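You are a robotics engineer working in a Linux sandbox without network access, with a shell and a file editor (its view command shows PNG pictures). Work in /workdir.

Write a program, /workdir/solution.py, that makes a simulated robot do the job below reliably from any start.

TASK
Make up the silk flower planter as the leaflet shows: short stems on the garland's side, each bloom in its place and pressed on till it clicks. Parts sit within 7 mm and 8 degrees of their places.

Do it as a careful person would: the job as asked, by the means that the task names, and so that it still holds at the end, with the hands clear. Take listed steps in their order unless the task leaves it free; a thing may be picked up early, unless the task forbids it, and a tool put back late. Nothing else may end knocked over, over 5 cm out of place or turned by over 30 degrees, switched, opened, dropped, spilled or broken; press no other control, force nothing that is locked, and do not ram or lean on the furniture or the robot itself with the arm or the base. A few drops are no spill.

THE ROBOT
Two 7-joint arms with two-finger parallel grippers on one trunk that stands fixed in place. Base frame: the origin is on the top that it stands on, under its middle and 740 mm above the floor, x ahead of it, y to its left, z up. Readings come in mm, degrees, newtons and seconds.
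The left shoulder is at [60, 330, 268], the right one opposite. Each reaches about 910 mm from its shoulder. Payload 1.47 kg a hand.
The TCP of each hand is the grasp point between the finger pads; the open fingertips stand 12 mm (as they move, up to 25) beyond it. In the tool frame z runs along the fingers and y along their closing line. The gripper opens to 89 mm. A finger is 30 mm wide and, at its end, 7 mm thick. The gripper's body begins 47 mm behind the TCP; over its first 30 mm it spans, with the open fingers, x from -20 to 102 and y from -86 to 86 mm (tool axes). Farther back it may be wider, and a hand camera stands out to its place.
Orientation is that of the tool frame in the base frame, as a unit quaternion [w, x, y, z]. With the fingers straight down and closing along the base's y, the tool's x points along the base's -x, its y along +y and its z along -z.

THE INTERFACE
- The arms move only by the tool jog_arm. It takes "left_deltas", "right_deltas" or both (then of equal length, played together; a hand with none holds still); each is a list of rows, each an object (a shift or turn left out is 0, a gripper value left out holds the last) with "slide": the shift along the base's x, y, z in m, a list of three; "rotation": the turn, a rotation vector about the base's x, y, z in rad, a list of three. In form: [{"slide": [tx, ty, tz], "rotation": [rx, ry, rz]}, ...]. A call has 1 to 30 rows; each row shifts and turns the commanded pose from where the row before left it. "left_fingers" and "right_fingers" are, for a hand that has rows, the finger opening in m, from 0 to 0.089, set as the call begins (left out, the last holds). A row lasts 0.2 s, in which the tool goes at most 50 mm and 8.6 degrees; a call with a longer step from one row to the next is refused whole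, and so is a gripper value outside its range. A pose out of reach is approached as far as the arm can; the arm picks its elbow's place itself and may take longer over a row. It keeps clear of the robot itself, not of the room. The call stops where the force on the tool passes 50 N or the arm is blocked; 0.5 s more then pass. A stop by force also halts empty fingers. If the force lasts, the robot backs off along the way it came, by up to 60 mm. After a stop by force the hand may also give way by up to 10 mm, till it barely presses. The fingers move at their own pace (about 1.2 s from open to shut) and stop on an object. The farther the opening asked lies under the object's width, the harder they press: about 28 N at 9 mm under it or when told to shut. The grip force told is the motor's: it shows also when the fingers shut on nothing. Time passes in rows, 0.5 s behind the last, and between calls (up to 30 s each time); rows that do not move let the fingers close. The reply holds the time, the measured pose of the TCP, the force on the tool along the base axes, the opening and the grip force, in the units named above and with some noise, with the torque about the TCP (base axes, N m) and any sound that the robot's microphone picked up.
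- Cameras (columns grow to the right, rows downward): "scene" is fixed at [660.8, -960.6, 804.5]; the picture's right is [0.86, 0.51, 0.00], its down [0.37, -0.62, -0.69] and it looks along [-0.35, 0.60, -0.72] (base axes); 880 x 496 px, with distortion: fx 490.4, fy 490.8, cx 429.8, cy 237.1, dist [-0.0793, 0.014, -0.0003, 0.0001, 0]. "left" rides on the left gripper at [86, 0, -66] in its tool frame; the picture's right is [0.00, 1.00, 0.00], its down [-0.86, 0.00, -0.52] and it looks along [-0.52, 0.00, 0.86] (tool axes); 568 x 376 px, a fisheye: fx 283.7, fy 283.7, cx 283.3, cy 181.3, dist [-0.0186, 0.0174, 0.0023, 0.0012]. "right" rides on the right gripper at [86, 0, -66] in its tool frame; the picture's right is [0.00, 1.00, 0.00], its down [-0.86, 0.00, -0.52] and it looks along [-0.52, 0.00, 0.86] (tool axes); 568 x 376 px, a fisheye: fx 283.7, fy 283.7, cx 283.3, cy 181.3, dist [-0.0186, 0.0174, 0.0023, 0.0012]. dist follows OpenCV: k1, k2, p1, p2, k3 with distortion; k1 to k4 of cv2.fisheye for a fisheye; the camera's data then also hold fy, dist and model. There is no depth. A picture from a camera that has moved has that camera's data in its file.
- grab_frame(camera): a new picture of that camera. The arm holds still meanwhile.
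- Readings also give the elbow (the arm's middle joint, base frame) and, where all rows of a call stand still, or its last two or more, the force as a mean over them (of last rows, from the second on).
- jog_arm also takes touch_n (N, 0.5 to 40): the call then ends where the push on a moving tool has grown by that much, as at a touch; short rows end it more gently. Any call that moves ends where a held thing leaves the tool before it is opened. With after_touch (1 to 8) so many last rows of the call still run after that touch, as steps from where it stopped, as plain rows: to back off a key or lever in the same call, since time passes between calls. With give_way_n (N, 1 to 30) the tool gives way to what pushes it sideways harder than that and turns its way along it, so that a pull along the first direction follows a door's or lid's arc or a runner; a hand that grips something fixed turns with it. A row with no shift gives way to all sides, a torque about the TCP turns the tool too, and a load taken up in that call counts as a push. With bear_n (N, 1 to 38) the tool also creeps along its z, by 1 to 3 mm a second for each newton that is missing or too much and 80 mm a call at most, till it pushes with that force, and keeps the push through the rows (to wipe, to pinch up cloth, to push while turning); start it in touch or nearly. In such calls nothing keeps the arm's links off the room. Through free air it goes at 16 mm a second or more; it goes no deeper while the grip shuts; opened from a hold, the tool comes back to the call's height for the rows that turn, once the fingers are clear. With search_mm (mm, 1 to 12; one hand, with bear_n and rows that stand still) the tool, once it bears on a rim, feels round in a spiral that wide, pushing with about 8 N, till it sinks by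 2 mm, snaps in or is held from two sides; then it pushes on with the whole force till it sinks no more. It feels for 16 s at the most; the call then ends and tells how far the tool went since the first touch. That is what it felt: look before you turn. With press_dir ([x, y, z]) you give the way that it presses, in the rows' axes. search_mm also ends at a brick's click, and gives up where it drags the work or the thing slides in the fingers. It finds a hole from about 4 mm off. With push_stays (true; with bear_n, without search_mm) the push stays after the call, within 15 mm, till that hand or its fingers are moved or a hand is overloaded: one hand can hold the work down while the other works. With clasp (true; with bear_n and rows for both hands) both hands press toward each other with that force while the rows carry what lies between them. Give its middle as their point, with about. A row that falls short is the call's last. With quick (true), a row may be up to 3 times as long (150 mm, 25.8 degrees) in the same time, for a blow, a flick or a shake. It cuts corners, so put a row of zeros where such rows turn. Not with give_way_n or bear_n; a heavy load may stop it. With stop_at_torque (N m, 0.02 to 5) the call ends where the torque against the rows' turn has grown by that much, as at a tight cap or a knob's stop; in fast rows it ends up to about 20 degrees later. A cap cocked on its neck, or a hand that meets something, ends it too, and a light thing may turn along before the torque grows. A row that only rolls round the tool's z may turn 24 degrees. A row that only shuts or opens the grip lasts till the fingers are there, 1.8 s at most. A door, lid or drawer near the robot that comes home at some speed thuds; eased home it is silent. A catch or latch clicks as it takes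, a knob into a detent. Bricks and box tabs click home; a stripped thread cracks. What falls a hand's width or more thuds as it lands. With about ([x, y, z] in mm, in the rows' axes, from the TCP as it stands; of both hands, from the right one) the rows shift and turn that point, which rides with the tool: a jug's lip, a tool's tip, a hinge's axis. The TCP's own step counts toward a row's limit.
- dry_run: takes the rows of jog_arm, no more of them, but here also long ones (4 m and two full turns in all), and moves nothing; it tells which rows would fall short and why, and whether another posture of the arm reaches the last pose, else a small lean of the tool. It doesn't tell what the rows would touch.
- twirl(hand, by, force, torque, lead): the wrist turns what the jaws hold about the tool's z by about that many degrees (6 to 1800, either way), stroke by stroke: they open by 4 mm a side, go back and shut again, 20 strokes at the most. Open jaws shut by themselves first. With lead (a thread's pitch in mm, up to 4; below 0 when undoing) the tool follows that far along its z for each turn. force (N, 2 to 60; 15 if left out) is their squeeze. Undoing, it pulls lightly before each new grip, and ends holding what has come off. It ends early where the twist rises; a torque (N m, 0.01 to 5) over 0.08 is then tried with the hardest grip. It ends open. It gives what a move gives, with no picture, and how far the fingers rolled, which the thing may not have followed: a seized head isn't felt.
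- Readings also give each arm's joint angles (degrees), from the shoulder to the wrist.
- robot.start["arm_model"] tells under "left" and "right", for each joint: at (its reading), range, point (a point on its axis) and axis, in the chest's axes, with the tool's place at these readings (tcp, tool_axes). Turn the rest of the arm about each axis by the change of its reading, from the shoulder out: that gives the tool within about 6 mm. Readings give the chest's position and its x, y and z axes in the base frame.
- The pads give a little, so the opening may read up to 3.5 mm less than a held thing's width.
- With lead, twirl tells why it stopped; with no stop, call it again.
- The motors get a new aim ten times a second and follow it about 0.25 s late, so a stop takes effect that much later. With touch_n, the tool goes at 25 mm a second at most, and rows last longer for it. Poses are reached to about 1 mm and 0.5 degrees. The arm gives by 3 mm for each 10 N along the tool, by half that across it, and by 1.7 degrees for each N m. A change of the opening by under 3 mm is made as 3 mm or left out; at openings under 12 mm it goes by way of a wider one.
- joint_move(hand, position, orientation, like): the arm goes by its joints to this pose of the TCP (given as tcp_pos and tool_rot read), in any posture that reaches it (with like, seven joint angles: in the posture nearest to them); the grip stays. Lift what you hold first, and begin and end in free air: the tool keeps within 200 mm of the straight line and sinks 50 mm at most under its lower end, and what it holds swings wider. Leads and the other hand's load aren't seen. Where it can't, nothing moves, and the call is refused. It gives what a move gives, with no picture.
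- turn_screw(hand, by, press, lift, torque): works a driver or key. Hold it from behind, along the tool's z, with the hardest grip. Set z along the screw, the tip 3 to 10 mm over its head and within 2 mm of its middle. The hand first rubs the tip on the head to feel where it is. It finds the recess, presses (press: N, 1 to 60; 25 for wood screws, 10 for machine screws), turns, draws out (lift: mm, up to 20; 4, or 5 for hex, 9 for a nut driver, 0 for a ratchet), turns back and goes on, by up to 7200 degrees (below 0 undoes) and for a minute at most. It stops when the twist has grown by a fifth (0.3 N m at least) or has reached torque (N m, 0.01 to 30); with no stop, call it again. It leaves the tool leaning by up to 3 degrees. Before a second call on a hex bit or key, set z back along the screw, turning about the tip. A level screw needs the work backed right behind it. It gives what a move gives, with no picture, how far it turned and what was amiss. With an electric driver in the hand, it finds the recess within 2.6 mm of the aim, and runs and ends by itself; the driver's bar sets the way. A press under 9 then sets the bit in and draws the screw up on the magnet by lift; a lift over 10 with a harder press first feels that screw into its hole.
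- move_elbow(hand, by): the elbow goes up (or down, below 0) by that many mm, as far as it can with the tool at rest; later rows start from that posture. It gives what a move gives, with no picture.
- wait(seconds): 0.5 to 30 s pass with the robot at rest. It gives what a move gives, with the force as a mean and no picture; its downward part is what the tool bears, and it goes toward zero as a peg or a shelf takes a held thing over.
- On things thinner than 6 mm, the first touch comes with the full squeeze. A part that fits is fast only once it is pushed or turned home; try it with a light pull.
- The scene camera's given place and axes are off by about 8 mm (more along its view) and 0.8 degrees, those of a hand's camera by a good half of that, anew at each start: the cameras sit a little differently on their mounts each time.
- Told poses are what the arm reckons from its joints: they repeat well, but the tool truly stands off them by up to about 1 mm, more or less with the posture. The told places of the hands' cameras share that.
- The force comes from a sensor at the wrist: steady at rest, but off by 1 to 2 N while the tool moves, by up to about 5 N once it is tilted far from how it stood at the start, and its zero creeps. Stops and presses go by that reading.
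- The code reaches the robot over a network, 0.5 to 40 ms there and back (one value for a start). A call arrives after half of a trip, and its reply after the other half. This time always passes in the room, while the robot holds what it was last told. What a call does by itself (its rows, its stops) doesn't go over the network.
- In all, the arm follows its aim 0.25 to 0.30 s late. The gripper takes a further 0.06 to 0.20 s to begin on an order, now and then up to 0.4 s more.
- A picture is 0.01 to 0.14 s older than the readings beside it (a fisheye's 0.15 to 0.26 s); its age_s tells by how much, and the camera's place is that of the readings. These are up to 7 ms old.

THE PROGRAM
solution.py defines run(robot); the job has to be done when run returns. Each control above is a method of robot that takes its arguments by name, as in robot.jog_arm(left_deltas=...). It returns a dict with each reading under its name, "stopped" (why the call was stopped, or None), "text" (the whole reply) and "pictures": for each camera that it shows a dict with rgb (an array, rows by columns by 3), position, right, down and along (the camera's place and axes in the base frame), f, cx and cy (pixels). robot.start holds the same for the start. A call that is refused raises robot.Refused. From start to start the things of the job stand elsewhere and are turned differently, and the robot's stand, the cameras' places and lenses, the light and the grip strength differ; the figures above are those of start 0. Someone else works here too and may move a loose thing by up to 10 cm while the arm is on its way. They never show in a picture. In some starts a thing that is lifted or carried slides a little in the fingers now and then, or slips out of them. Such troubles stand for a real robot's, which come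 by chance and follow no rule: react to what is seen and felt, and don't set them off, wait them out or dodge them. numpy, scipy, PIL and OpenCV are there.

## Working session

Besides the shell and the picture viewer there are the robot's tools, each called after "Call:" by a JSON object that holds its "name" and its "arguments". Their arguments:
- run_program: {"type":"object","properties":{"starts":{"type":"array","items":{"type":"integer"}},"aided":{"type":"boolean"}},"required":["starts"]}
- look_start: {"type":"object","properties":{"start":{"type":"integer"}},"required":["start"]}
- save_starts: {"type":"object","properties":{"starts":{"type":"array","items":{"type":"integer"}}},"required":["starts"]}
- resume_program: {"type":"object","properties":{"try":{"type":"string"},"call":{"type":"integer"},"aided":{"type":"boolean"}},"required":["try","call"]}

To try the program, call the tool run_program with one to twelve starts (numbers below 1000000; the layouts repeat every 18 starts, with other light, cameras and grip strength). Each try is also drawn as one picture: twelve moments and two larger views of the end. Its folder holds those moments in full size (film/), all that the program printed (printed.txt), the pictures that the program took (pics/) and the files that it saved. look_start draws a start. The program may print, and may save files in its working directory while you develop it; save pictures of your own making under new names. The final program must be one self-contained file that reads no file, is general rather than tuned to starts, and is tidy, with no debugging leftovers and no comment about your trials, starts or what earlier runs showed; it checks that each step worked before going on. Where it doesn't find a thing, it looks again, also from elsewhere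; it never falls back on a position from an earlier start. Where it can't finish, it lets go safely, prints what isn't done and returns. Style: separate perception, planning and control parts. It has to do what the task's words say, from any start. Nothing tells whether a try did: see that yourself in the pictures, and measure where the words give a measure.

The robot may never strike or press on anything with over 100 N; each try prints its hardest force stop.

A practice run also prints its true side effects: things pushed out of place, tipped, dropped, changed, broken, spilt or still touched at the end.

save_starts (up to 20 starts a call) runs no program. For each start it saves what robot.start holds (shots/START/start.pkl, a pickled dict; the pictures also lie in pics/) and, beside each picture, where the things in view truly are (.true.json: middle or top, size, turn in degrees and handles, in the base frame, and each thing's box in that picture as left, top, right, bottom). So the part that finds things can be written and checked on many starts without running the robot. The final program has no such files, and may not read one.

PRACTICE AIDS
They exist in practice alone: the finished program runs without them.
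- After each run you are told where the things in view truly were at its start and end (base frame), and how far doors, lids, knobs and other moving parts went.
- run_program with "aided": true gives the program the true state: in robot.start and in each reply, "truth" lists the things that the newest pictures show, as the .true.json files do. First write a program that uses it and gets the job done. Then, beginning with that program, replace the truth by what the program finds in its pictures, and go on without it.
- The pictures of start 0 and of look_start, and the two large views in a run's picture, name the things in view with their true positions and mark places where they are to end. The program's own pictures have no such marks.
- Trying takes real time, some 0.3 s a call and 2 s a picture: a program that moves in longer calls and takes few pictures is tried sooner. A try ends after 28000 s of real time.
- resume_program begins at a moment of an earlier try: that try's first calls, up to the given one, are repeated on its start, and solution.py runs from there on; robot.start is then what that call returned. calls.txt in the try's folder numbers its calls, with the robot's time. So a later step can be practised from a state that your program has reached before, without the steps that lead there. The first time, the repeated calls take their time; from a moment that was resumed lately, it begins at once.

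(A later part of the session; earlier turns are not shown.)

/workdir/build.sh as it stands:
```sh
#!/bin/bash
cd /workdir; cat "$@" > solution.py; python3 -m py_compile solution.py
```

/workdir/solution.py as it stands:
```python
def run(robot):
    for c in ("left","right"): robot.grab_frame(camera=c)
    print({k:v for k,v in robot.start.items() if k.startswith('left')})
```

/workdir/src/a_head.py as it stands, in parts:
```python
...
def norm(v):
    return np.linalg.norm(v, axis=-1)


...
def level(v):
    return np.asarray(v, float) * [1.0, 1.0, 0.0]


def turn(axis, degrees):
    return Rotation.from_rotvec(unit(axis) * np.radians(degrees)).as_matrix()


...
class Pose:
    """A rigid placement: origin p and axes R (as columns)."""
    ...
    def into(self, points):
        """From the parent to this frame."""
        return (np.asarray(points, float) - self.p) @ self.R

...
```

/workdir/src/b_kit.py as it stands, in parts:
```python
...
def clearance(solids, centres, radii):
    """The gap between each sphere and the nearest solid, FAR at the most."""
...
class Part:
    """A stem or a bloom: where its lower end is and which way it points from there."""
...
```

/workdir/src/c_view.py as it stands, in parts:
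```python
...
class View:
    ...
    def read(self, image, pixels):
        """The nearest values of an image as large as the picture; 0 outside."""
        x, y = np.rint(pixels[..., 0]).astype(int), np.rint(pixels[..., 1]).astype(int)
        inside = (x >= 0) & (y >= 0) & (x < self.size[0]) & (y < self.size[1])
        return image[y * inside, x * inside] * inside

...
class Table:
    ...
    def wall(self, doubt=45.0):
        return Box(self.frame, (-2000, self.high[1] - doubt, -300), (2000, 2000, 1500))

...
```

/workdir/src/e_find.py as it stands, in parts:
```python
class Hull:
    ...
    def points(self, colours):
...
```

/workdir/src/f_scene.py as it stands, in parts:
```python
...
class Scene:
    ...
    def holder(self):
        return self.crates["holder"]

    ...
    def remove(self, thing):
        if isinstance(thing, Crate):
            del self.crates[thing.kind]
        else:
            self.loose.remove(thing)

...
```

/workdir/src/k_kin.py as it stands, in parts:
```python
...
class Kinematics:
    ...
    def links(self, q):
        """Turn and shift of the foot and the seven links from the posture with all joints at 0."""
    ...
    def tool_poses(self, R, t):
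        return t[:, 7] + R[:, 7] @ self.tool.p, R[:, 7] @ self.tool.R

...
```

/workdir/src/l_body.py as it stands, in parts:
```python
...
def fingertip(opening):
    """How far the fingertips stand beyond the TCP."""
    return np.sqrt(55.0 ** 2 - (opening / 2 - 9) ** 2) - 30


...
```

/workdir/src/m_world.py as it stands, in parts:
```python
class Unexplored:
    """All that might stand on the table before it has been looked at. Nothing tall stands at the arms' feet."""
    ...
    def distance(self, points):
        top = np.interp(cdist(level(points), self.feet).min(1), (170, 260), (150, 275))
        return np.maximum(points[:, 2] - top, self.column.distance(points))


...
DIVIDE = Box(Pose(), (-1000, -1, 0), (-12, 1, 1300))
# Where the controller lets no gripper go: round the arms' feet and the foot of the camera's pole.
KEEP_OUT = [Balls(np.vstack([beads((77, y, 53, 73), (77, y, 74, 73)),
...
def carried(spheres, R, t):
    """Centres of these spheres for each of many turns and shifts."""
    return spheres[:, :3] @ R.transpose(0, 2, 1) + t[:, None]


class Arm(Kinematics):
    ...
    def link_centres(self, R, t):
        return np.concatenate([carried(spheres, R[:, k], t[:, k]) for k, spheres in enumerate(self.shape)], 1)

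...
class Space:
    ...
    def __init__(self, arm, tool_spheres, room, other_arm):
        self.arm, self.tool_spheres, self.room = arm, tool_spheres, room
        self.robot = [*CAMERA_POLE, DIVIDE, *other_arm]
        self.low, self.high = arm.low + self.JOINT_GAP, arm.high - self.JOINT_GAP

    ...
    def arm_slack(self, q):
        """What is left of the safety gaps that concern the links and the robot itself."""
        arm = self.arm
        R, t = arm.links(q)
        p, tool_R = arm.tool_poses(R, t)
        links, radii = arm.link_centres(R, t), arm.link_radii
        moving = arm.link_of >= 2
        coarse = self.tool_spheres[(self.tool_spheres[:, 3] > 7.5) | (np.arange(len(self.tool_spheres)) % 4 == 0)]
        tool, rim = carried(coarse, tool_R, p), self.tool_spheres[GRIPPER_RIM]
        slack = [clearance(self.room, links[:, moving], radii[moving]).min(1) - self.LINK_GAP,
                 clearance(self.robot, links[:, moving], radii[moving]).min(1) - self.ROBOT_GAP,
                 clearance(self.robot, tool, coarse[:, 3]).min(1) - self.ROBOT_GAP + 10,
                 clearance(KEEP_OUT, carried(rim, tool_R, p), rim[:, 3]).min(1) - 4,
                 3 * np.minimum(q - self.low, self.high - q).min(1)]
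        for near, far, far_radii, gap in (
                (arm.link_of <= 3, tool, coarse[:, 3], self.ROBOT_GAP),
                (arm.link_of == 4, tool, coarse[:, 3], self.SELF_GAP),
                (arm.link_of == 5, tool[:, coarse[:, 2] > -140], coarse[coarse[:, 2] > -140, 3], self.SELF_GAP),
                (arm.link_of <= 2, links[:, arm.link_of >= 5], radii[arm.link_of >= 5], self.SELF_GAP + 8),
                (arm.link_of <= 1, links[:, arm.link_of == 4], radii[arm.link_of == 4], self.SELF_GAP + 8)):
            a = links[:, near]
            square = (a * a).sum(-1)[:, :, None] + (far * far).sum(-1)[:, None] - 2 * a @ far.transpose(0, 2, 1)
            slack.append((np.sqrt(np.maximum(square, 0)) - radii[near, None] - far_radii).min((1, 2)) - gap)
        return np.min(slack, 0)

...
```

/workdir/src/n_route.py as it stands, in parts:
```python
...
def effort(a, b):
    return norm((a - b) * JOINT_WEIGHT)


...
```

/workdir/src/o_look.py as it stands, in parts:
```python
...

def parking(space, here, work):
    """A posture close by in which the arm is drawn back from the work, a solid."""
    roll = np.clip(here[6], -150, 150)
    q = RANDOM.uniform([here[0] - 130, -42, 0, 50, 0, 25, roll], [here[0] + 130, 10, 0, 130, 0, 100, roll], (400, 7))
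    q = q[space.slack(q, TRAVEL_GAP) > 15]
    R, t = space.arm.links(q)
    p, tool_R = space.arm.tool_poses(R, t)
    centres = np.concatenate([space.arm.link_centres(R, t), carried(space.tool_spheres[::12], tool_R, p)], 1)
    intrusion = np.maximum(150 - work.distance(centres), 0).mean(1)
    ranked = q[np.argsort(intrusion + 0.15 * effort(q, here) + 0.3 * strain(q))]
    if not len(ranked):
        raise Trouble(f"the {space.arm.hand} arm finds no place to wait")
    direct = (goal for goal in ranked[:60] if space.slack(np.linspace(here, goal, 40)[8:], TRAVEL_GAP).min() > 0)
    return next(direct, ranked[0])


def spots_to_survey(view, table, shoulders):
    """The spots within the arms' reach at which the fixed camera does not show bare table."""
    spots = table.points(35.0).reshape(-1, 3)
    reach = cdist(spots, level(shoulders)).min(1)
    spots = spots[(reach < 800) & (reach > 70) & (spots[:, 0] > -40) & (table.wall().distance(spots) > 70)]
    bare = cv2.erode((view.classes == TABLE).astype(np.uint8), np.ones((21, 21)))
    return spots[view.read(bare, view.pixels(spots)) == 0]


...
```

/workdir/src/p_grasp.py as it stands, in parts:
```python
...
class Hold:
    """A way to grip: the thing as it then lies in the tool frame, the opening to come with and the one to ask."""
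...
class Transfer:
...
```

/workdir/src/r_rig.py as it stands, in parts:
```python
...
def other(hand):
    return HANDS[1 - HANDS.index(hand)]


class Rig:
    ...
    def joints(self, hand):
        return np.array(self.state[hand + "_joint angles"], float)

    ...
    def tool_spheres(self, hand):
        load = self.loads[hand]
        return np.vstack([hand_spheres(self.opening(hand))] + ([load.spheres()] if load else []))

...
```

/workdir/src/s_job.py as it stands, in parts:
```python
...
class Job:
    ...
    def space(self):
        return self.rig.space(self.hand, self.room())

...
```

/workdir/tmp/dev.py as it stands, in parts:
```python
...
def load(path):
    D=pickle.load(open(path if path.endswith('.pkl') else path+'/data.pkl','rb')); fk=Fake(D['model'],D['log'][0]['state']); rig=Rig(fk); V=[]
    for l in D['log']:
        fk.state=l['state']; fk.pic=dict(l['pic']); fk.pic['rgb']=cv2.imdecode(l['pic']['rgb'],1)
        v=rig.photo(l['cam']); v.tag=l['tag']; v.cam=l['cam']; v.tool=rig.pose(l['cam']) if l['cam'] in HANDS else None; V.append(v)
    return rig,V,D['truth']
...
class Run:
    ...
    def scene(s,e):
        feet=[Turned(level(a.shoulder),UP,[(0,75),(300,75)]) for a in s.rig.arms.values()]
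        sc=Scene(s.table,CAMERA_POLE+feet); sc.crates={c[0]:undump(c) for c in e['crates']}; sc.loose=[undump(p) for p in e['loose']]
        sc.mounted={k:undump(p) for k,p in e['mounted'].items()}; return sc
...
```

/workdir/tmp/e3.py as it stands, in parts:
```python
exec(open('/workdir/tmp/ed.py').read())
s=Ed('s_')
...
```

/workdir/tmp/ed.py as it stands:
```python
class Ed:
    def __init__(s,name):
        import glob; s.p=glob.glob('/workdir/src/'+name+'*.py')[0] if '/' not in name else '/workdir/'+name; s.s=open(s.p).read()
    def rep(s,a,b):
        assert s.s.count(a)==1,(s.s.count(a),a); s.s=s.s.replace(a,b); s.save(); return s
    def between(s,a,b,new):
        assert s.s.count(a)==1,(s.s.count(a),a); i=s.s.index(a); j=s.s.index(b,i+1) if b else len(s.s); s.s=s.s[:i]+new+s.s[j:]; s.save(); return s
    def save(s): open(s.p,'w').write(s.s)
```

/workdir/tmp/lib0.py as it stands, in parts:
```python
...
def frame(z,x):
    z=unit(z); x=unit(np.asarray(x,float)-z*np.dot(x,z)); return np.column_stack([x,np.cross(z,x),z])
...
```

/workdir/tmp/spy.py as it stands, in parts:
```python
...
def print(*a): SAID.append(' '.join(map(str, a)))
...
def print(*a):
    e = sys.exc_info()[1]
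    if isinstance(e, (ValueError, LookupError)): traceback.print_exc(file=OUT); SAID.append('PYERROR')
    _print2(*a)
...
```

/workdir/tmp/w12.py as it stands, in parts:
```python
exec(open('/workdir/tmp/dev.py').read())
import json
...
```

View /workdir/tmp/a.png

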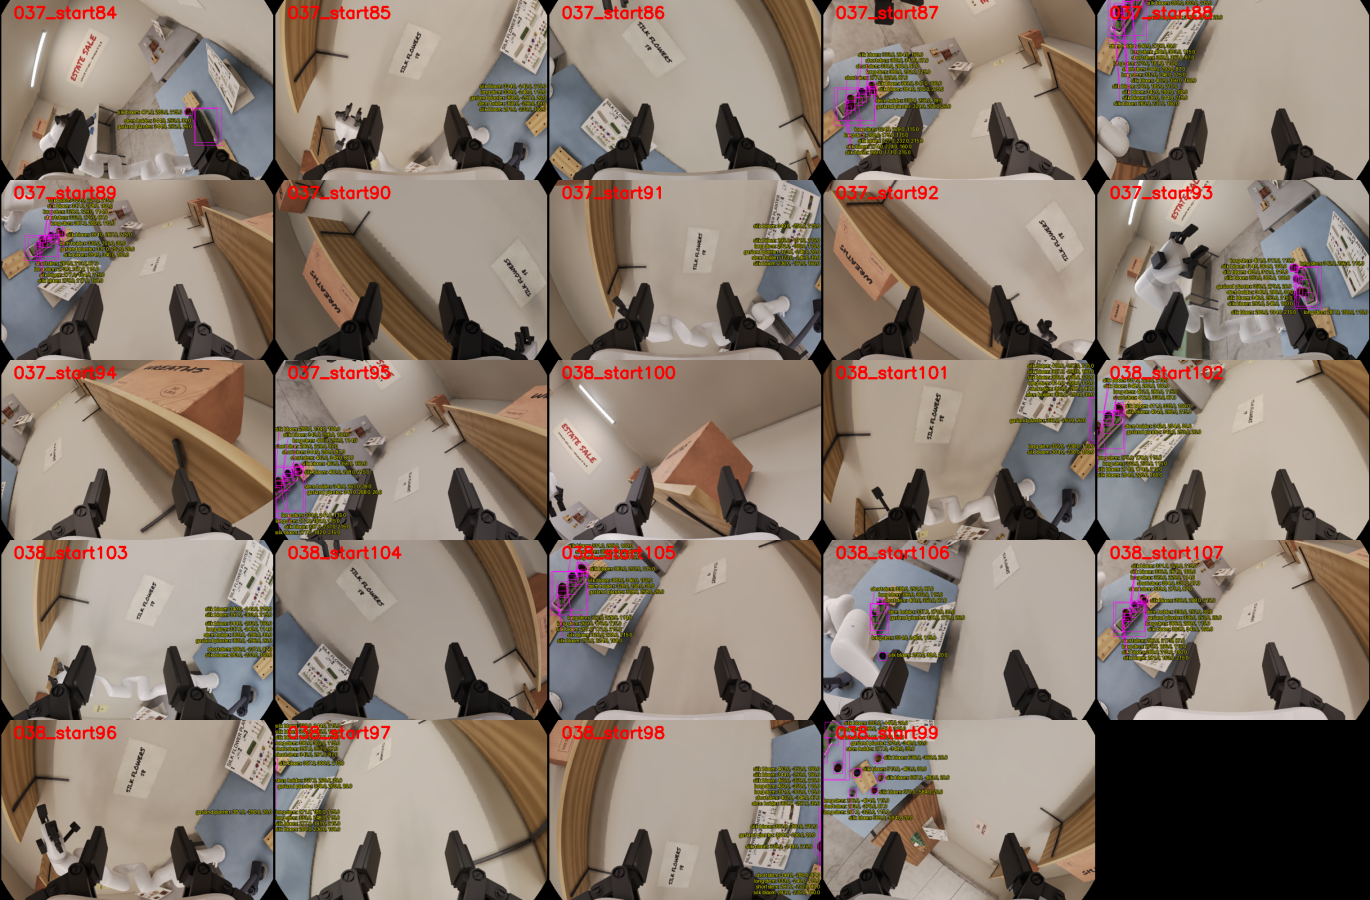

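```bash
cd /workdir; cat > tmp/e4.py <<'E'
exec(open('/workdir/tmp/ed.py').read())
m=Ed('m_')
m.rep('''# Where the controller lets no gripper go''','''# The cameras don't look this high, and a shelf may hang there.
OVERHEAD = Box(Pose(), (-2000, -2000, 1000), (2000, 2000, 2000))
# Where the controller lets no gripper go''')
m.rep('self.robot = [*CAMERA_POLE, DIVIDE, *other_arm]','self.shunned = [*CAMERA_POLE, DIVIDE, OVERHEAD, *other_arm]')
m.s=m.s.replace('clearance(self.robot,','clearance(self.shunned,'); m.save()
o=Ed('o_')
o.rep('''    """A posture close by in which the arm is drawn back from the work, a solid."""
''','''    """A posture close by in which the arm is drawn back from the work, a solid.

    The forearm leans forward: with the wrist over the shoulder, the controller may swing the arm round."""
''').rep('''[here[0] - 130, -42, 0, 50, 0, 25, roll], [here[0] + 130, 10, 0, 130, 0, 100, roll], (400, 7))
''','''[here[0] - 130, -42, 0, 62, 0, 25, roll], [here[0] + 130, 10, 0, 95, 0, 110, roll], (400, 7))
    q[:, 3] -= q[:, 1]
''')
E
python3 tmp/e4.py; awk 'length>120{print FILENAME": "FNR}' src/*.py
cat > tmp/w13.py <<'E'
exec(open('/workdir/tmp/dev.py').read())
new_park=parking; s=open('/workdir/src_bak10/o_look.py').read(); exec(s[s.index('def parking'):s.index('def spots_to')].replace('def parking','def old_park'))
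for f in sorted(glob.glob('/workdir/runs/037_*/data.pkl')+glob.glob('/workdir/runs/033_*6[0-5]/data.pkl')):
    R=Run(f.split('/')[-2]); e=[e for e in R.E if e['what']=='plan'][2]; sc=R.scene(e); rig=R.rig; rig.state=R.L[e['pics']-1]['state']; table=sc.table
    near=min(HANDS,key=lambda h:norm(rig.arms[h].shoulder-sc.holder.middle)); middle=table.frame.into(rig.arms[near].shoulder)[0]
    work=Box(table.frame,(middle-420,table.low[1]+140,0),(middle+420,table.high[1]-150,600)); out=f.split('/')[-2]
    for h in (near,other(near)):
        sp=rig.space(h,[table.wall(),TABLE_TOP,Unexplored(table,rig.shoulders)]); here=rig.joints(h)
        for pk in (old_park,new_park):
            q=pk(sp,here,work); Rr,t=sp.arm.links(q); p,tR=sp.arm.tool_poses(Rr,t)
            C=np.concatenate([sp.arm.link_centres(Rr,t),carried(sp.tool_spheres[::12],tR,p)],1)
            out+=f" | {h[0]} {q[[0,1,3,5]].round().astype(int)} {p[0].round().astype(int)} {np.maximum(150-work.distance(C),0).mean():.0f}"
    print(out.replace('  ',' ').replace('  ',' '))
E
python3 tmp/w13.py
```

```text
033_start60 | r [ 28 -48 96 65] [ 306 -200 766] 12 | r [ 7 -20 89 36] [ 551 -268 771] 24 | l [ 57 -42 83 62] [207 106 847] 20 | l [ 62 -36 101 32] [248 -25 797] 28
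033_start61 | l [ 56 -38 79 80] [218 99 779] 20 | l [ 69 -38 102 31] [201 -29 807] 25 | r [ 34 -43 78 70] [ 249 -204 851] 26 | r [ 68 -41 107 32] [202 26 774] 35
033_start62 | r [ 54 -49 83 83] [ 174 -172 784] 15 | r [ 11 -41 105 36] [ 430 -256 778] 25 | l [ 45 -50 95 45] [235 153 867] 22 | l [ 35 -33 101 32] [410 81 774] 35
033_start63 | r [ 52 -45 86 68] [ 217 -130 812] 13 | r [ 46 -30 96 26] [359 -24 827] 21 | l [ 40 -49 100 62] [278 149 752] 23 | l [ 40 -31 94 52] [377 62 740] 31
033_start64 | l [ 62 -41 79 68] [183 101 843] 15 | l [ -1 -30 94 29] [480 335 833] 29 | r [ 60 -33 75 95] [202 -88 723] 28 | r [ 60 -35 102 38] [271 29 756] 34
033_start65 | r [ 61 -36 72 95] [ 181 -112 751] 17 | r [ 49 -38 102 40] [316 -35 766] 21 | l [ 57 -48 92 68] [199 118 783] 20 | l [ 49 -33 98 38] [335 13 776] 30
037_start84 | l [ 59 -44 91 51] [211 82 845] 20 | l [ 7 -37 100 46] [450 282 750] 35 | r [ 43 -49 79 85] [ 190 -209 801] 25 | r [ 28 -37 103 97] [ 318 -191 531] 72
037_start85 | r [ 33 -44 81 79] [ 254 -203 801] 28 | r [ 4 -28 90 26] [ 480 -300 865] 46 | l [ 54 -49 99 34] [216 116 879] 26 | l [ 33 -28 91 68] [412 104 669] 55
037_start86 | r [ 40 -48 88 55] [ 238 -180 865] 17 | r [ 24 -35 98 35] [ 428 -165 799] 24 | l [ 50 -49 91 59] [219 143 831] 21 | l [ 43 -37 101 31] [342 67 814] 28
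037_start87 | l [ 17 -48 99 57] [335 244 779] 22 | l [ 52 -41 104 32] [285 44 808] 22 | r [ 62 -44 108 41] [231 -10 746] 31 | r [ 58 -23 86 53] [305 56 748] 41
037_start88 | l [ 45 -29 78 72] [315 75 772] 22 | l [ 42 -32 97 39] [372 48 780] 26 | r [ 69 -50 96 71] [153 -87 742] 23 | r [ 45 -35 99 32] [345 -42 804] 31
037_start89 | l [ 59 -42 77 87] [179 135 780] 16 | l [ 7 -27 94 32] [509 274 795] 32 | r [ 63 -48 96 36] [178 -94 888] 18 | r [ 46 -39 101 48] [324 -53 748] 28
037_start90 | r [ 32 -34 85 60] [ 362 -143 799] 22 | r [ 25 -26 90 49] [ 468 -141 750] 32 | l [ 64 -36 90 55] [216 5 791] 23 | l [ 37 -32 104 41] [415 64 703] 43
037_start91 | r [ 33 -42 89 58] [ 311 -169 820] 20 | r [ 36 -37 101 31] [ 371 -101 812] 25 | l [ 47 -14 105 88] [335 37 388] 145 | l [ 51 -21 85 49] [357 -42 753] 44
037_start92 | r [ 66 -43 84 67] [164 -91 825] 9 | r [ 38 -21 84 42] [433 -35 793] 17 | l [ 20 -44 110 46] [412 202 705] 41 | l [ 57 -34 104 26] [291 -31 778] 34
037_start93 | l [ 55 -49 88 83] [184 152 747] 25 | l [-102 10 77 65] [-72 937 462] 39 | r [ 46 -50 82 98] [ 173 -211 728] 27 | r [ 61 -24 89 30] [281 77 820] 42
037_start94 | l [ 48 -34 81 70] [285 81 785] 17 | l [ 15 -32 96 45] [464 219 758] 26 | r [ 40 -38 98 56] [343 -89 730] 32 | r [ 31 -42 106 49] [ 379 -136 714] 37
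037_start95 | l [ 41 -50 87 65] [222 186 836] 19 | l [-103 10 83 77] [-63 881 382] 32 | r [ 64 -48 97 31] [176 -95 899] 22 | r [ 64 -30 98 41] [257 69 740] 42
```

```bash
cd /workdir; cat > tmp/w14.py <<'E'
exec(open('/workdir/tmp/dev.py').read())
rows=[]
for f in sorted(glob.glob('/workdir/runs/0[23]*/data.pkl')):
    D=pickle.load(open(f,'rb'))
    if 'moves' not in D: continue
    arms={h:Arm(h,D['model'][h],D['log'][0]['state']['chest position']) for h in HANDS}
    M=D['moves']
    for m,nx in zip(M,M[1:]):
        a=arms[m['hand']]; q=np.array(m['like'])
        if q[1]>-25: continue
        R,t=a.links(q); w=R[0,6]@a.points[5]+t[0,6]
        got=np.array(nx['q'][m['hand']]); C=a.link_centres(*a.links([q,got]))[:,a.link_of>=3]
        valid=m['ok'] and (nx['n']==m['n']+1 or nx['hand']!=m['hand'])
        rows.append((norm(level(w-a.shoulder)),(w-a.shoulder)@R[0,1,:,0],q[1],not m['ok'],norm(C[0]-C[1]).max() if valid else 0,effort(q,np.array(m['q'][m['hand']])),*q))
A=np.array(rows,float); bad=(A[:,3]>0)|(A[:,4]>60)
print('q2 \\ wrist  0-30 30-60 60-100 100-150 150+')
for a,b in ((-80,-52),(-52,-47.5),(-47.5,-45),(-45,-42),(-42,-35),(-35,-25)):
    print(a,b,[f"{bad[k].sum()}/{k.sum()}" for lo,hi in ((0,30),(30,60),(60,100),(100,150),(150,900)) for k in [(A[:,2]>=a)&(A[:,2]<b)&(A[:,0]>=lo)&(A[:,0]<hi)]])
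for r in A[bad]: print(r.round().astype(int).tolist())
E
python3 tmp/w14.py
```

```text
q2 \ wrist  0-30 30-60 60-100 100-150 150+
-80 -52 ['0/4', '1/14', '2/72', '0/842', '3/120']
-52 -47.5 ['11/62', '7/54', '4/49', '1/134', '4/271']
-47.5 -45 ['0/28', '0/25', '0/34', '0/24', '0/214']
-45 -42 ['0/22', '0/37', '0/20', '0/27', '7/338']
-42 -35 ['0/98', '0/48', '0/36', '0/40', '0/1161']
-35 -25 ['0/13', '0/8', '0/16', '0/21', '8/1899']
[41, -41, -49, 0, 267, 45, 45, -49, 0, 86, 0, 65, 54]
[166, 110, -44, 1, 0, 23, 55, -44, 47, 173, 30, 77, 142]
[178, 119, -43, 1, 0, 12, 63, -43, 45, 170, 16, 80, 146]
[178, 119, -43, 1, 0, 5, 63, -43, 45, 170, 16, 80, 146]
[234, 229, -30, 1, 0, 52, 59, -30, -9, 152, -15, 71, -18]
[64, -15, -63, 0, 281, 42, 1, -63, 9, 116, -34, 108, -46]
[36, -30, -56, 0, 457, 39, 89, -56, 3, 101, -3, 105, 144]
[206, -147, -64, 0, 453, 42, -55, -64, -21, 94, -44, 130, -62]
[251, 46, -56, 0, 70, 53, -11, -56, 44, 133, -44, 141, 97]
[92, -92, -49, 0, 147, 47, 55, -49, 0, 78, 0, 49, 53]
[198, -198, -48, 0, 70, 42, 65, -48, 0, 57, 0, 30, 96]
[29, -29, -50, 0, 377, 42, 66, -50, 0, 89, 0, 69, 4]
[1, -1, -50, 1, 0, 44, 53, -50, 0, 95, 0, 53, 19]
[78, 4, -51, 0, 108, 44, 11, -51, -11, 100, 15, 139, -25]
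[187, -185, -49, 0, 90, 51, -47, -49, -5, 63, -44, 87, 54]
[98, -98, -50, 0, 229, 44, 49, -50, 0, 78, 0, 93, 118]
[175, -175, -48, 0, 63, 45, 70, -48, 0, 62, 0, 69, 144]
[162, -161, -61, 0, 264, 41, 88, -61, -3, 85, -3, 144, 79]
[41, -41, -49, 0, 242, 51, 41, -49, 0, 86, 0, 71, 29]
[26, 26, -48, 1, 0, 35, 48, -48, 0, 97, 0, 32, -138]
[47, -47, -50, 0, 329, 53, 19, -50, 0, 87, 0, 66, -55]
[212, -36, -44, 1, 0, 41, 36, -44, -107, 165, -9, 62, -134]
[212, -36, -44, 1, 0, 20, 36, -44, -107, 165, -9, 62, -134]
[212, -36, -44, 1, 0, 10, 36, -44, -107, 165, -9, 62, -134]
[212, -36, -44, 1, 0, 5, 36, -44, -107, 165, -9, 62, -134]
[12, -12, -50, 0, 408, 28, 54, -50, 0, 93, 0, 54, -18]
[20, -20, -50, 0, 369, 39, 68, -50, 0, 92, 0, 42, -137]
[125, -125, -50, 0, 174, 34, 72, -50, 0, 73, 0, 69, 1]
[349, 86, -26, 1, 0, 11, 57, -26, 62, 122, -8, 58, -74]
[354, 59, -28, 1, 0, 6, 53, -28, 65, 122, -5, 56, -75]
[349, 86, -26, 1, 0, 9, 57, -26, 62, 122, -8, 58, -74]
[153, -153, -49, 0, 131, 45, 68, -49, 0, 67, 0, 87, 53]
[5, 5, -49, 1, 0, 42, 35, -49, 0, 94, 0, 65, 44]
[51, -51, -48, 0, 91, 36, 59, -48, 0, 83, 0, 74, -144]
[53, 53, -48, 0, 216, 43, 57, -48, 0, 103, 0, 45, -79]
[37, 37, -48, 1, 0, 33, 43, -48, 0, 100, 0, 37, 85]
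[20, -20, -50, 0, 373, 38, 68, -50, 0, 92, 0, 42, -139]
[16, -16, -48, 0, 371, 43, 44, -48, 0, 90, 0, 59, 55]
[65, -65, -50, 0, 279, 47, 45, -50, 0, 83, 0, 63, -70]
[8, 8, -48, 1, 0, 51, 31, -48, 0, 94, 0, 65, -130]
[26, 26, -48, 1, 0, 51, 34, -48, 0, 97, 0, 54, 50]
[69, -57, -59, 1, 0, 40, 63, -59, 5, 101, -29, 119, 13]
[55, -55, -49, 0, 178, 44, 68, -49, 0, 83, 0, 61, 52]
[19, 19, -49, 1, 0, 53, 46, -49, 0, 98, 0, 63, -99]
[169, -148, -35, 1, 0, 53, -32, -35, -20, 46, 9, 168, -61]
[169, -148, -35, 1, 0, 26, -32, -35, -20, 46, 9, 168, -61]
[169, -148, -35, 1, 0, 16, -32, -35, -20, 46, 9, 168, -61]
[169, -148, -35, 1, 0, 6, -32, -35, -20, 46, 9, 168, -61]
```

```bash
cd /workdir; cat > tmp/e5.py <<'E'
exec(open('/workdir/tmp/ed.py').read())
Ed('m_').rep('(-2000, -2000, 1000)','(-2000, -2000, 1030)')
o=Ed('o_')
o.rep('''    The forearm leans forward: with the wrist over the shoulder, the controller may swing the arm round."""
''','''    The upper arm leans back by 45 degrees at most; beyond that the controller may swing the arm round."""
''').rep('''[here[0] - 130, -42, 0, 62, 0, 25, roll], [here[0] + 130, 10, 0, 95, 0, 110, roll], (400, 7))
    q[:, 3] -= q[:, 1]
''','''[here[0] - 130, -45, 0, 50, 0, 25, roll], [here[0] + 130, 10, 0, 130, 0, 100, roll], (400, 7))
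''')
E
python3 tmp/e5.py; python3 tmp/w13.py | cut -c1-170; python3 tmp/mkres.py 039_start99 112 2; ./build.sh src/*.py tmp/spy.py tmp/res.py
```

```text
033_start60 | r [ 53 -33 65 77] [ 219 -121 864] 10 | r [ 40 -28 81 64] [362 -78 773] 12 | l [ 57 -42 83 62] [207 106 847] 20 | l [ 60 -40 88 45] [216 64 873] 20
033_start61 | l [ 56 -38 79 80] [218 99 779] 20 | l [ 27 -45 78 88] [240 237 783] 22 | r [ 34 -43 78 70] [ 249 -204 851] 26 | r [ 62 -42 74 87] [ 156 -147 803] 23
033_start62 | r [ 54 -49 83 83] [ 174 -172 784] 15 | r [ 64 -35 74 72] [186 -76 839] 15 | l [ 45 -50 95 45] [235 153 867] 22 | l [ 53 -43 90 74] [231 103 748] 24
033_start63 | r [ 52 -45 86 68] [ 217 -130 812] 13 | r [ 16 -43 90 45] [ 336 -253 876] 18 | l [ 40 -49 100 62] [278 149 752] 23 | l [ 27 -39 87 39] [331 191 903] 24
033_start64 | l [ 63 -42 74 87] [157 143 803] 15 | l [ 51 -39 73 87] [210 146 790] 16 | r [ 60 -43 59 79] [ 118 -229 919] 22 | r [ 51 -36 66 71] [ 203 -156 901] 23
033_start65 | r [ 62 -31 66 86] [190 -82 811] 16 | r [ 61 -35 77 85] [199 -78 756] 17 | l [ 71 -48 78 61] [117 165 909] 19 | l [ 57 -44 93 46] [223 80 852] 20
037_start84 | l [ 59 -44 91 51] [211 82 845] 20 | l [ 54 -37 77 84] [220 107 772] 22 | r [ 43 -49 79 85] [ 190 -209 801] 25 | r [ 36 -39 81 79] [ 284 -165 773] 27
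037_start85 | r [ 71 -43 67 97] [ 113 -176 796] 25 | r [ 50 -43 74 81] [ 191 -175 829] 26 | l [ 52 -36 75 63] [231 109 876] 27 | l [ 56 -43 93 44] [228 77 856] 26
037_start86 | r [ 40 -48 88 55] [ 238 -180 865] 17 | r [ 55 -36 74 81] [ 217 -106 797] 16 | l [ 67 -36 126 93] [168 74 369] 133 | l [ 40 -43 127 84] [286 140 410] 108
037_start87 | l [ 67 -49 77 70] [125 177 876] 16 | l [ 55 -42 82 53] [208 122 894] 18 | r [ 64 -49 83 72] [ 148 -152 834] 21 | r [ 55 -38 69 75] [ 187 -148 874] 23
037_start88 | l [ 47 -42 84 57] [241 137 864] 19 | l [ 66 -38 90 57] [198 13 793] 18 | r [ 53 -47 75 73] [ 165 -192 871] 22 | r [ 45 -40 88 45] [ 274 -119 878] 23
037_start89 | l [ 59 -42 77 87] [179 135 780] 16 | l [ 72 -43 78 81] [128 115 806] 15 | r [ 63 -48 96 36] [178 -94 888] 18 | r [ 64 -42 93 66] [199 -50 753] 21
037_start90 | r [ 60 -49 77 71] [ 144 -185 871] 17 | r [ 52 -41 85 55] [241 -99 855] 18 | l [ 64 -36 90 55] [216 5 791] 23 | l [ 62 -40 59 93] [126 205 856] 21
037_start91 | r [ 45 -40 76 73] [ 237 -152 838] 19 | r [ 71 -42 71 95] [ 122 -153 784] 16 | l [ 33 -21 96 59] [465 62 603] 78 | l [ 32 -41 108 65] [369 135 618] 58
037_start92 | r [ 45 -42 70 77] [ 192 -200 876] 10 | r [ 42 -43 83 79] [ 248 -160 778] 10 | l [ 48 -46 63 81] [129 253 903] 21 | l [ 73 -44 70 77] [111 164 874] 19
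037_start93 | l [ 53 -36 72 74] [220 116 843] 25 | l [ 10 -30 77 54] [415 265 858] 36 | r [ 59 -50 87 48] [ 161 -162 912] 22 | r [ 51 -45 65 82] [ 144 -226 884] 23
037_start94 | l [ 48 -34 81 70] [285 81 785] 17 | l [ 35 -42 73 90] [228 214 794] 18 | r [ 56 -41 56 91] [ 125 -233 880] 22 | r [ 67 -42 78 61] [ 152 -115 893] 21
037_start95 | l [ 41 -50 87 65] [222 186 836] 19 | l [ 56 -38 87 67] [239 59 770] 19 | r [ 52 -41 82 52] [ 221 -127 901] 24 | r [ 36 -40 79 78] [ 271 -177 798] 26
```

Call:
{"name": "resume_program", "arguments": {"try": "038_start99", "call": 110}}

```text
start 99: the program ran to its end; ended at 372 s after 102 calls; force stops 0; side effects: none; picture: runs/045_start99/film.png
truly, at the start (base frame, mm): garland planter middle [278.0, -348.0, 26.0], turned 68.0 degrees; stem holder middle [475.0, -244.0, 31.0], turned -43.0 degrees; short stem middle [115.0, -69.0, 66.0], turned -43.0 degrees; long stem middle [133.0, 89.0, 11.0], turned 4.0 degrees; short stem middle [141.0, -208.0, 12.0], turned -65.0 degrees; long stem middle [298.0, 39.0, 8.0], turned -117.0 degrees; short stem middle [205.0, -154.0, 66.0], turned -43.0 degrees; long stem middle [342.0, 20.0, 11.0], turned -144.0 degrees; silk bloom middle [636.0, -368.0, 20.0], turned 147.0 degrees; silk bloom middle [393.0, -444.0, 20.0], turned -118.0 degrees; silk bloom middle [513.0, -463.0, 30.0], turned -88.0 degrees; silk bloom middle [509.0, -594.0, 20.0], turned 7.0 degrees; silk bloom middle [697.0, -493.0, 20.0], turned -160.0 degrees; silk bloom middle [670.0, -584.0, 20.0], turned -106.0 degrees; planter leaflet middle [622.0, -35.0, 133.0], turned -49.0 degrees; stem block middle [179.0, -86.0, 18.0], turned -43.0 degrees
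truly, at the end (base frame, mm): garland planter middle [279.0, -348.0, 26.0], turned 68.0 degrees; stem holder middle [278.0, -348.0, 39.0], turned -112.0 degrees; short stem middle [115.0, -69.0, 66.0], turned -43.0 degrees; long stem middle [133.0, 89.0, 11.0], turned 4.0 degrees; short stem middle [141.0, -208.0, 12.0], turned -65.0 degrees; long stem middle [300.0, 43.0, 8.0], turned -123.0 degrees; short stem middle [205.0, -154.0, 66.0], turned -43.0 degrees; long stem middle [300.0, -248.0, 115.0], turned -106.0 degrees; silk bloom middle [636.0, -368.0, 20.0], turned 147.0 degrees; silk bloom middle [393.0, -444.0, 20.0], turned -118.0 degrees; silk bloom middle [513.0, -463.0, 30.0], turned -88.0 degrees; silk bloom middle [509.0, -594.0, 20.0], turned 7.0 degrees; silk bloom middle [697.0, -493.0, 20.0], turned -160.0 degrees; silk bloom middle [670.0, -584.0, 20.0], turned -106.0 degrees
Not done: long, long, short, short, short, red, white, red, yellow, purple, yellow.
```

```bash
cd /workdir; grep " dev \|TROUBLE\|REFUSED" runs/045_start99/log.txt | cut -c1-200; python3 tmp/mkres.py 039_start106 480 3; cat >> tmp/res.py <<'E'
_s2=Job.__init__
def _s3(self, robot):
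    _s2(self, robot)
    thing=min((p for p in self.scene.loose if p.kind=='red'),key=lambda p:norm(p.middle-[80,80,27])); self.scene.remove(thing)
    axis=turn((0,1,0),12)@-UP; point=np.array([11-FINGER_HALF_WIDTH,0,fingertip(BLOOM_WIDTH)-11])
    hold=Hold(Part('red',point-BLOOM_WAIST*axis,axis),62,33,20)
    self.plan=Transfer('left',hold,thing,None,None,None,True); self.hold=hold; self.rig.loads['left']=hold.load; self.hand='left'
Job.__init__=_s3
E
./build.sh src/*.py tmp/spy.py tmp/res.py
```

```text
[  3  206s c  1] dev 230 [   3.   48.   54.   52. -137.  -24.  164.] [-2.8, 28.0, 59.1, 81.0, 92.8, 12.1, -54.6]
```

Call:
{"name": "resume_program", "arguments": {"try": "038_start106", "call": 498}}

```text
start 106: the program ran to its end; ended at 995 s after 168 calls; force stops 0; side effects: none; picture: runs/046_start106/film.png
truly, at the start (base frame, mm): garland planter middle [339.0, 269.0, 26.0], turned -135.0 degrees; stem holder middle [397.0, 185.0, 31.0], turned -134.0 degrees; short stem middle [278.0, 334.0, 12.0], turned 59.0 degrees; long stem middle [438.0, 553.0, 14.0], turned -122.0 degrees; short stem middle [373.0, 547.0, 9.0], turned 12.0 degrees; long stem middle [553.0, 409.0, 94.0], turned -135.0 degrees; short stem middle [529.0, 172.0, 12.0], turned 60.0 degrees; long stem middle [635.0, 329.0, 11.0], turned -170.0 degrees; silk bloom middle [216.0, 126.0, 30.0], turned -132.0 degrees; silk bloom middle [167.0, 226.0, 20.0], turned -55.0 degrees; silk bloom middle [297.0, 38.0, 20.0], turned 66.0 degrees; silk bloom middle [114.0, 148.0, 20.0], turned 129.0 degrees; silk bloom middle [187.0, -61.0, 20.0], turned 58.0 degrees; silk bloom middle [79.0, 81.0, 20.0], turned -78.0 degrees; planter leaflet middle [618.0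, 27.0, 133.0], turned -140.0 degrees; stem block middle [534.0, 435.0, 18.0], turned -135.0 degrees
truly, at the end (base frame, mm): garland planter middle [338.0, 270.0, 26.0], turned -135.0 degrees; stem holder middle [337.0, 269.0, 39.0], turned -135.0 degrees; short stem middle [400.0, 350.0, 87.0], turned -93.0 degrees; long stem middle [398.0, 303.0, 115.0], turned -11.0 degrees; short stem middle [338.0, 292.0, 87.0], turned -122.0 degrees; long stem middle [334.0, 248.0, 115.0], turned 79.0 degrees; short stem middle [285.0, 233.0, 87.0], turned -47.0 degrees; long stem middle [271.0, 186.0, 115.0], turned 146.0 degrees; silk bloom middle [216.0, 126.0, 30.0], turned -132.0 degrees; silk bloom middle [395.0, 307.0, 215.0], turned 58.0 degrees; silk bloom middle [297.0, 38.0, 20.0], turned 66.0 degrees; silk bloom middle [333.0, 244.0, 215.0], turned 161.0 degrees; silk bloom middle [187.0, -61.0, 20.0], turned 58.0 degrees; silk bloom middle [274.0, 184.0, 215.0], turned -121.0 degrees
Not done: yellow, purple, yellow.
```

```bash
cd /workdir && cp -r src src_bak11 && awk 'length>120' src/*.py | head && cat build.sh && ./build.sh src/*.py && wc -l solution.py && python -c "import ast;ast.parse(open('solution.py').read())" && ls runs | tail -20 && cat tmp/meas_p.py && cat tmp/m035.txt | head -3
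```

```text
#!/bin/bash
cd /workdir; cat "$@" > solution.py; python3 -m py_compile solution.py
2986 solution.py
038_start101
038_start102
038_start103
038_start104
038_start105
038_start106
038_start107
038_start96
038_start97
038_start98
038_start99
039_start106
039_start99
040_start99
041_start99
042_start99
043_start99
044_start99
045_start99
046_start106
import numpy as np,sys
H=np.array([(x,-16.0*(-1)**i) for i,x in enumerate(np.linspace(-105,105,6))])
for line in open(sys.argv[1]):
    v=[float(x) for x in line.split()]; s,px,py,pyaw,hx,hy=v[:6]; B=np.array(v[6:]).reshape(-1,3); a=np.radians(pyaw); R=np.array([[np.cos(a),-np.sin(a)],[np.sin(a),np.cos(a)]])
    L=(B[:,:2]-[px,py])@R; k=np.argmin(np.linalg.norm(L[:,None]-H,axis=2),1); d=np.linalg.norm(L-H[k],axis=1)
    ok=sorted(k)==list(range(6)) and all((z==160)==(i%2==0) for z,i in zip(B[:,2],k))
    print(int(s),'rows right' if ok else 'WRONG','holder off %.1f'%np.hypot(px-hx,py-hy),'bloom offsets',d[np.argsort(k)].round(1),'colours by list order',[int(i) for i in k])
72 323 -425 -132 323 -426 268 -462 160 265 -514 215 325 -399 160 320 -452 215 381 -338 160 381 -392 215
73 323 -246 -45 323 -246 237 -182 160 412 -310 215 298 -242 160 353 -252 215 353 -302 160 294 -190 215
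74 326 -327 -128 324 -327 375 -234 160 277 -421 215 325 -301 160 324 -353 215 273 -367 160 378 -291 215
```

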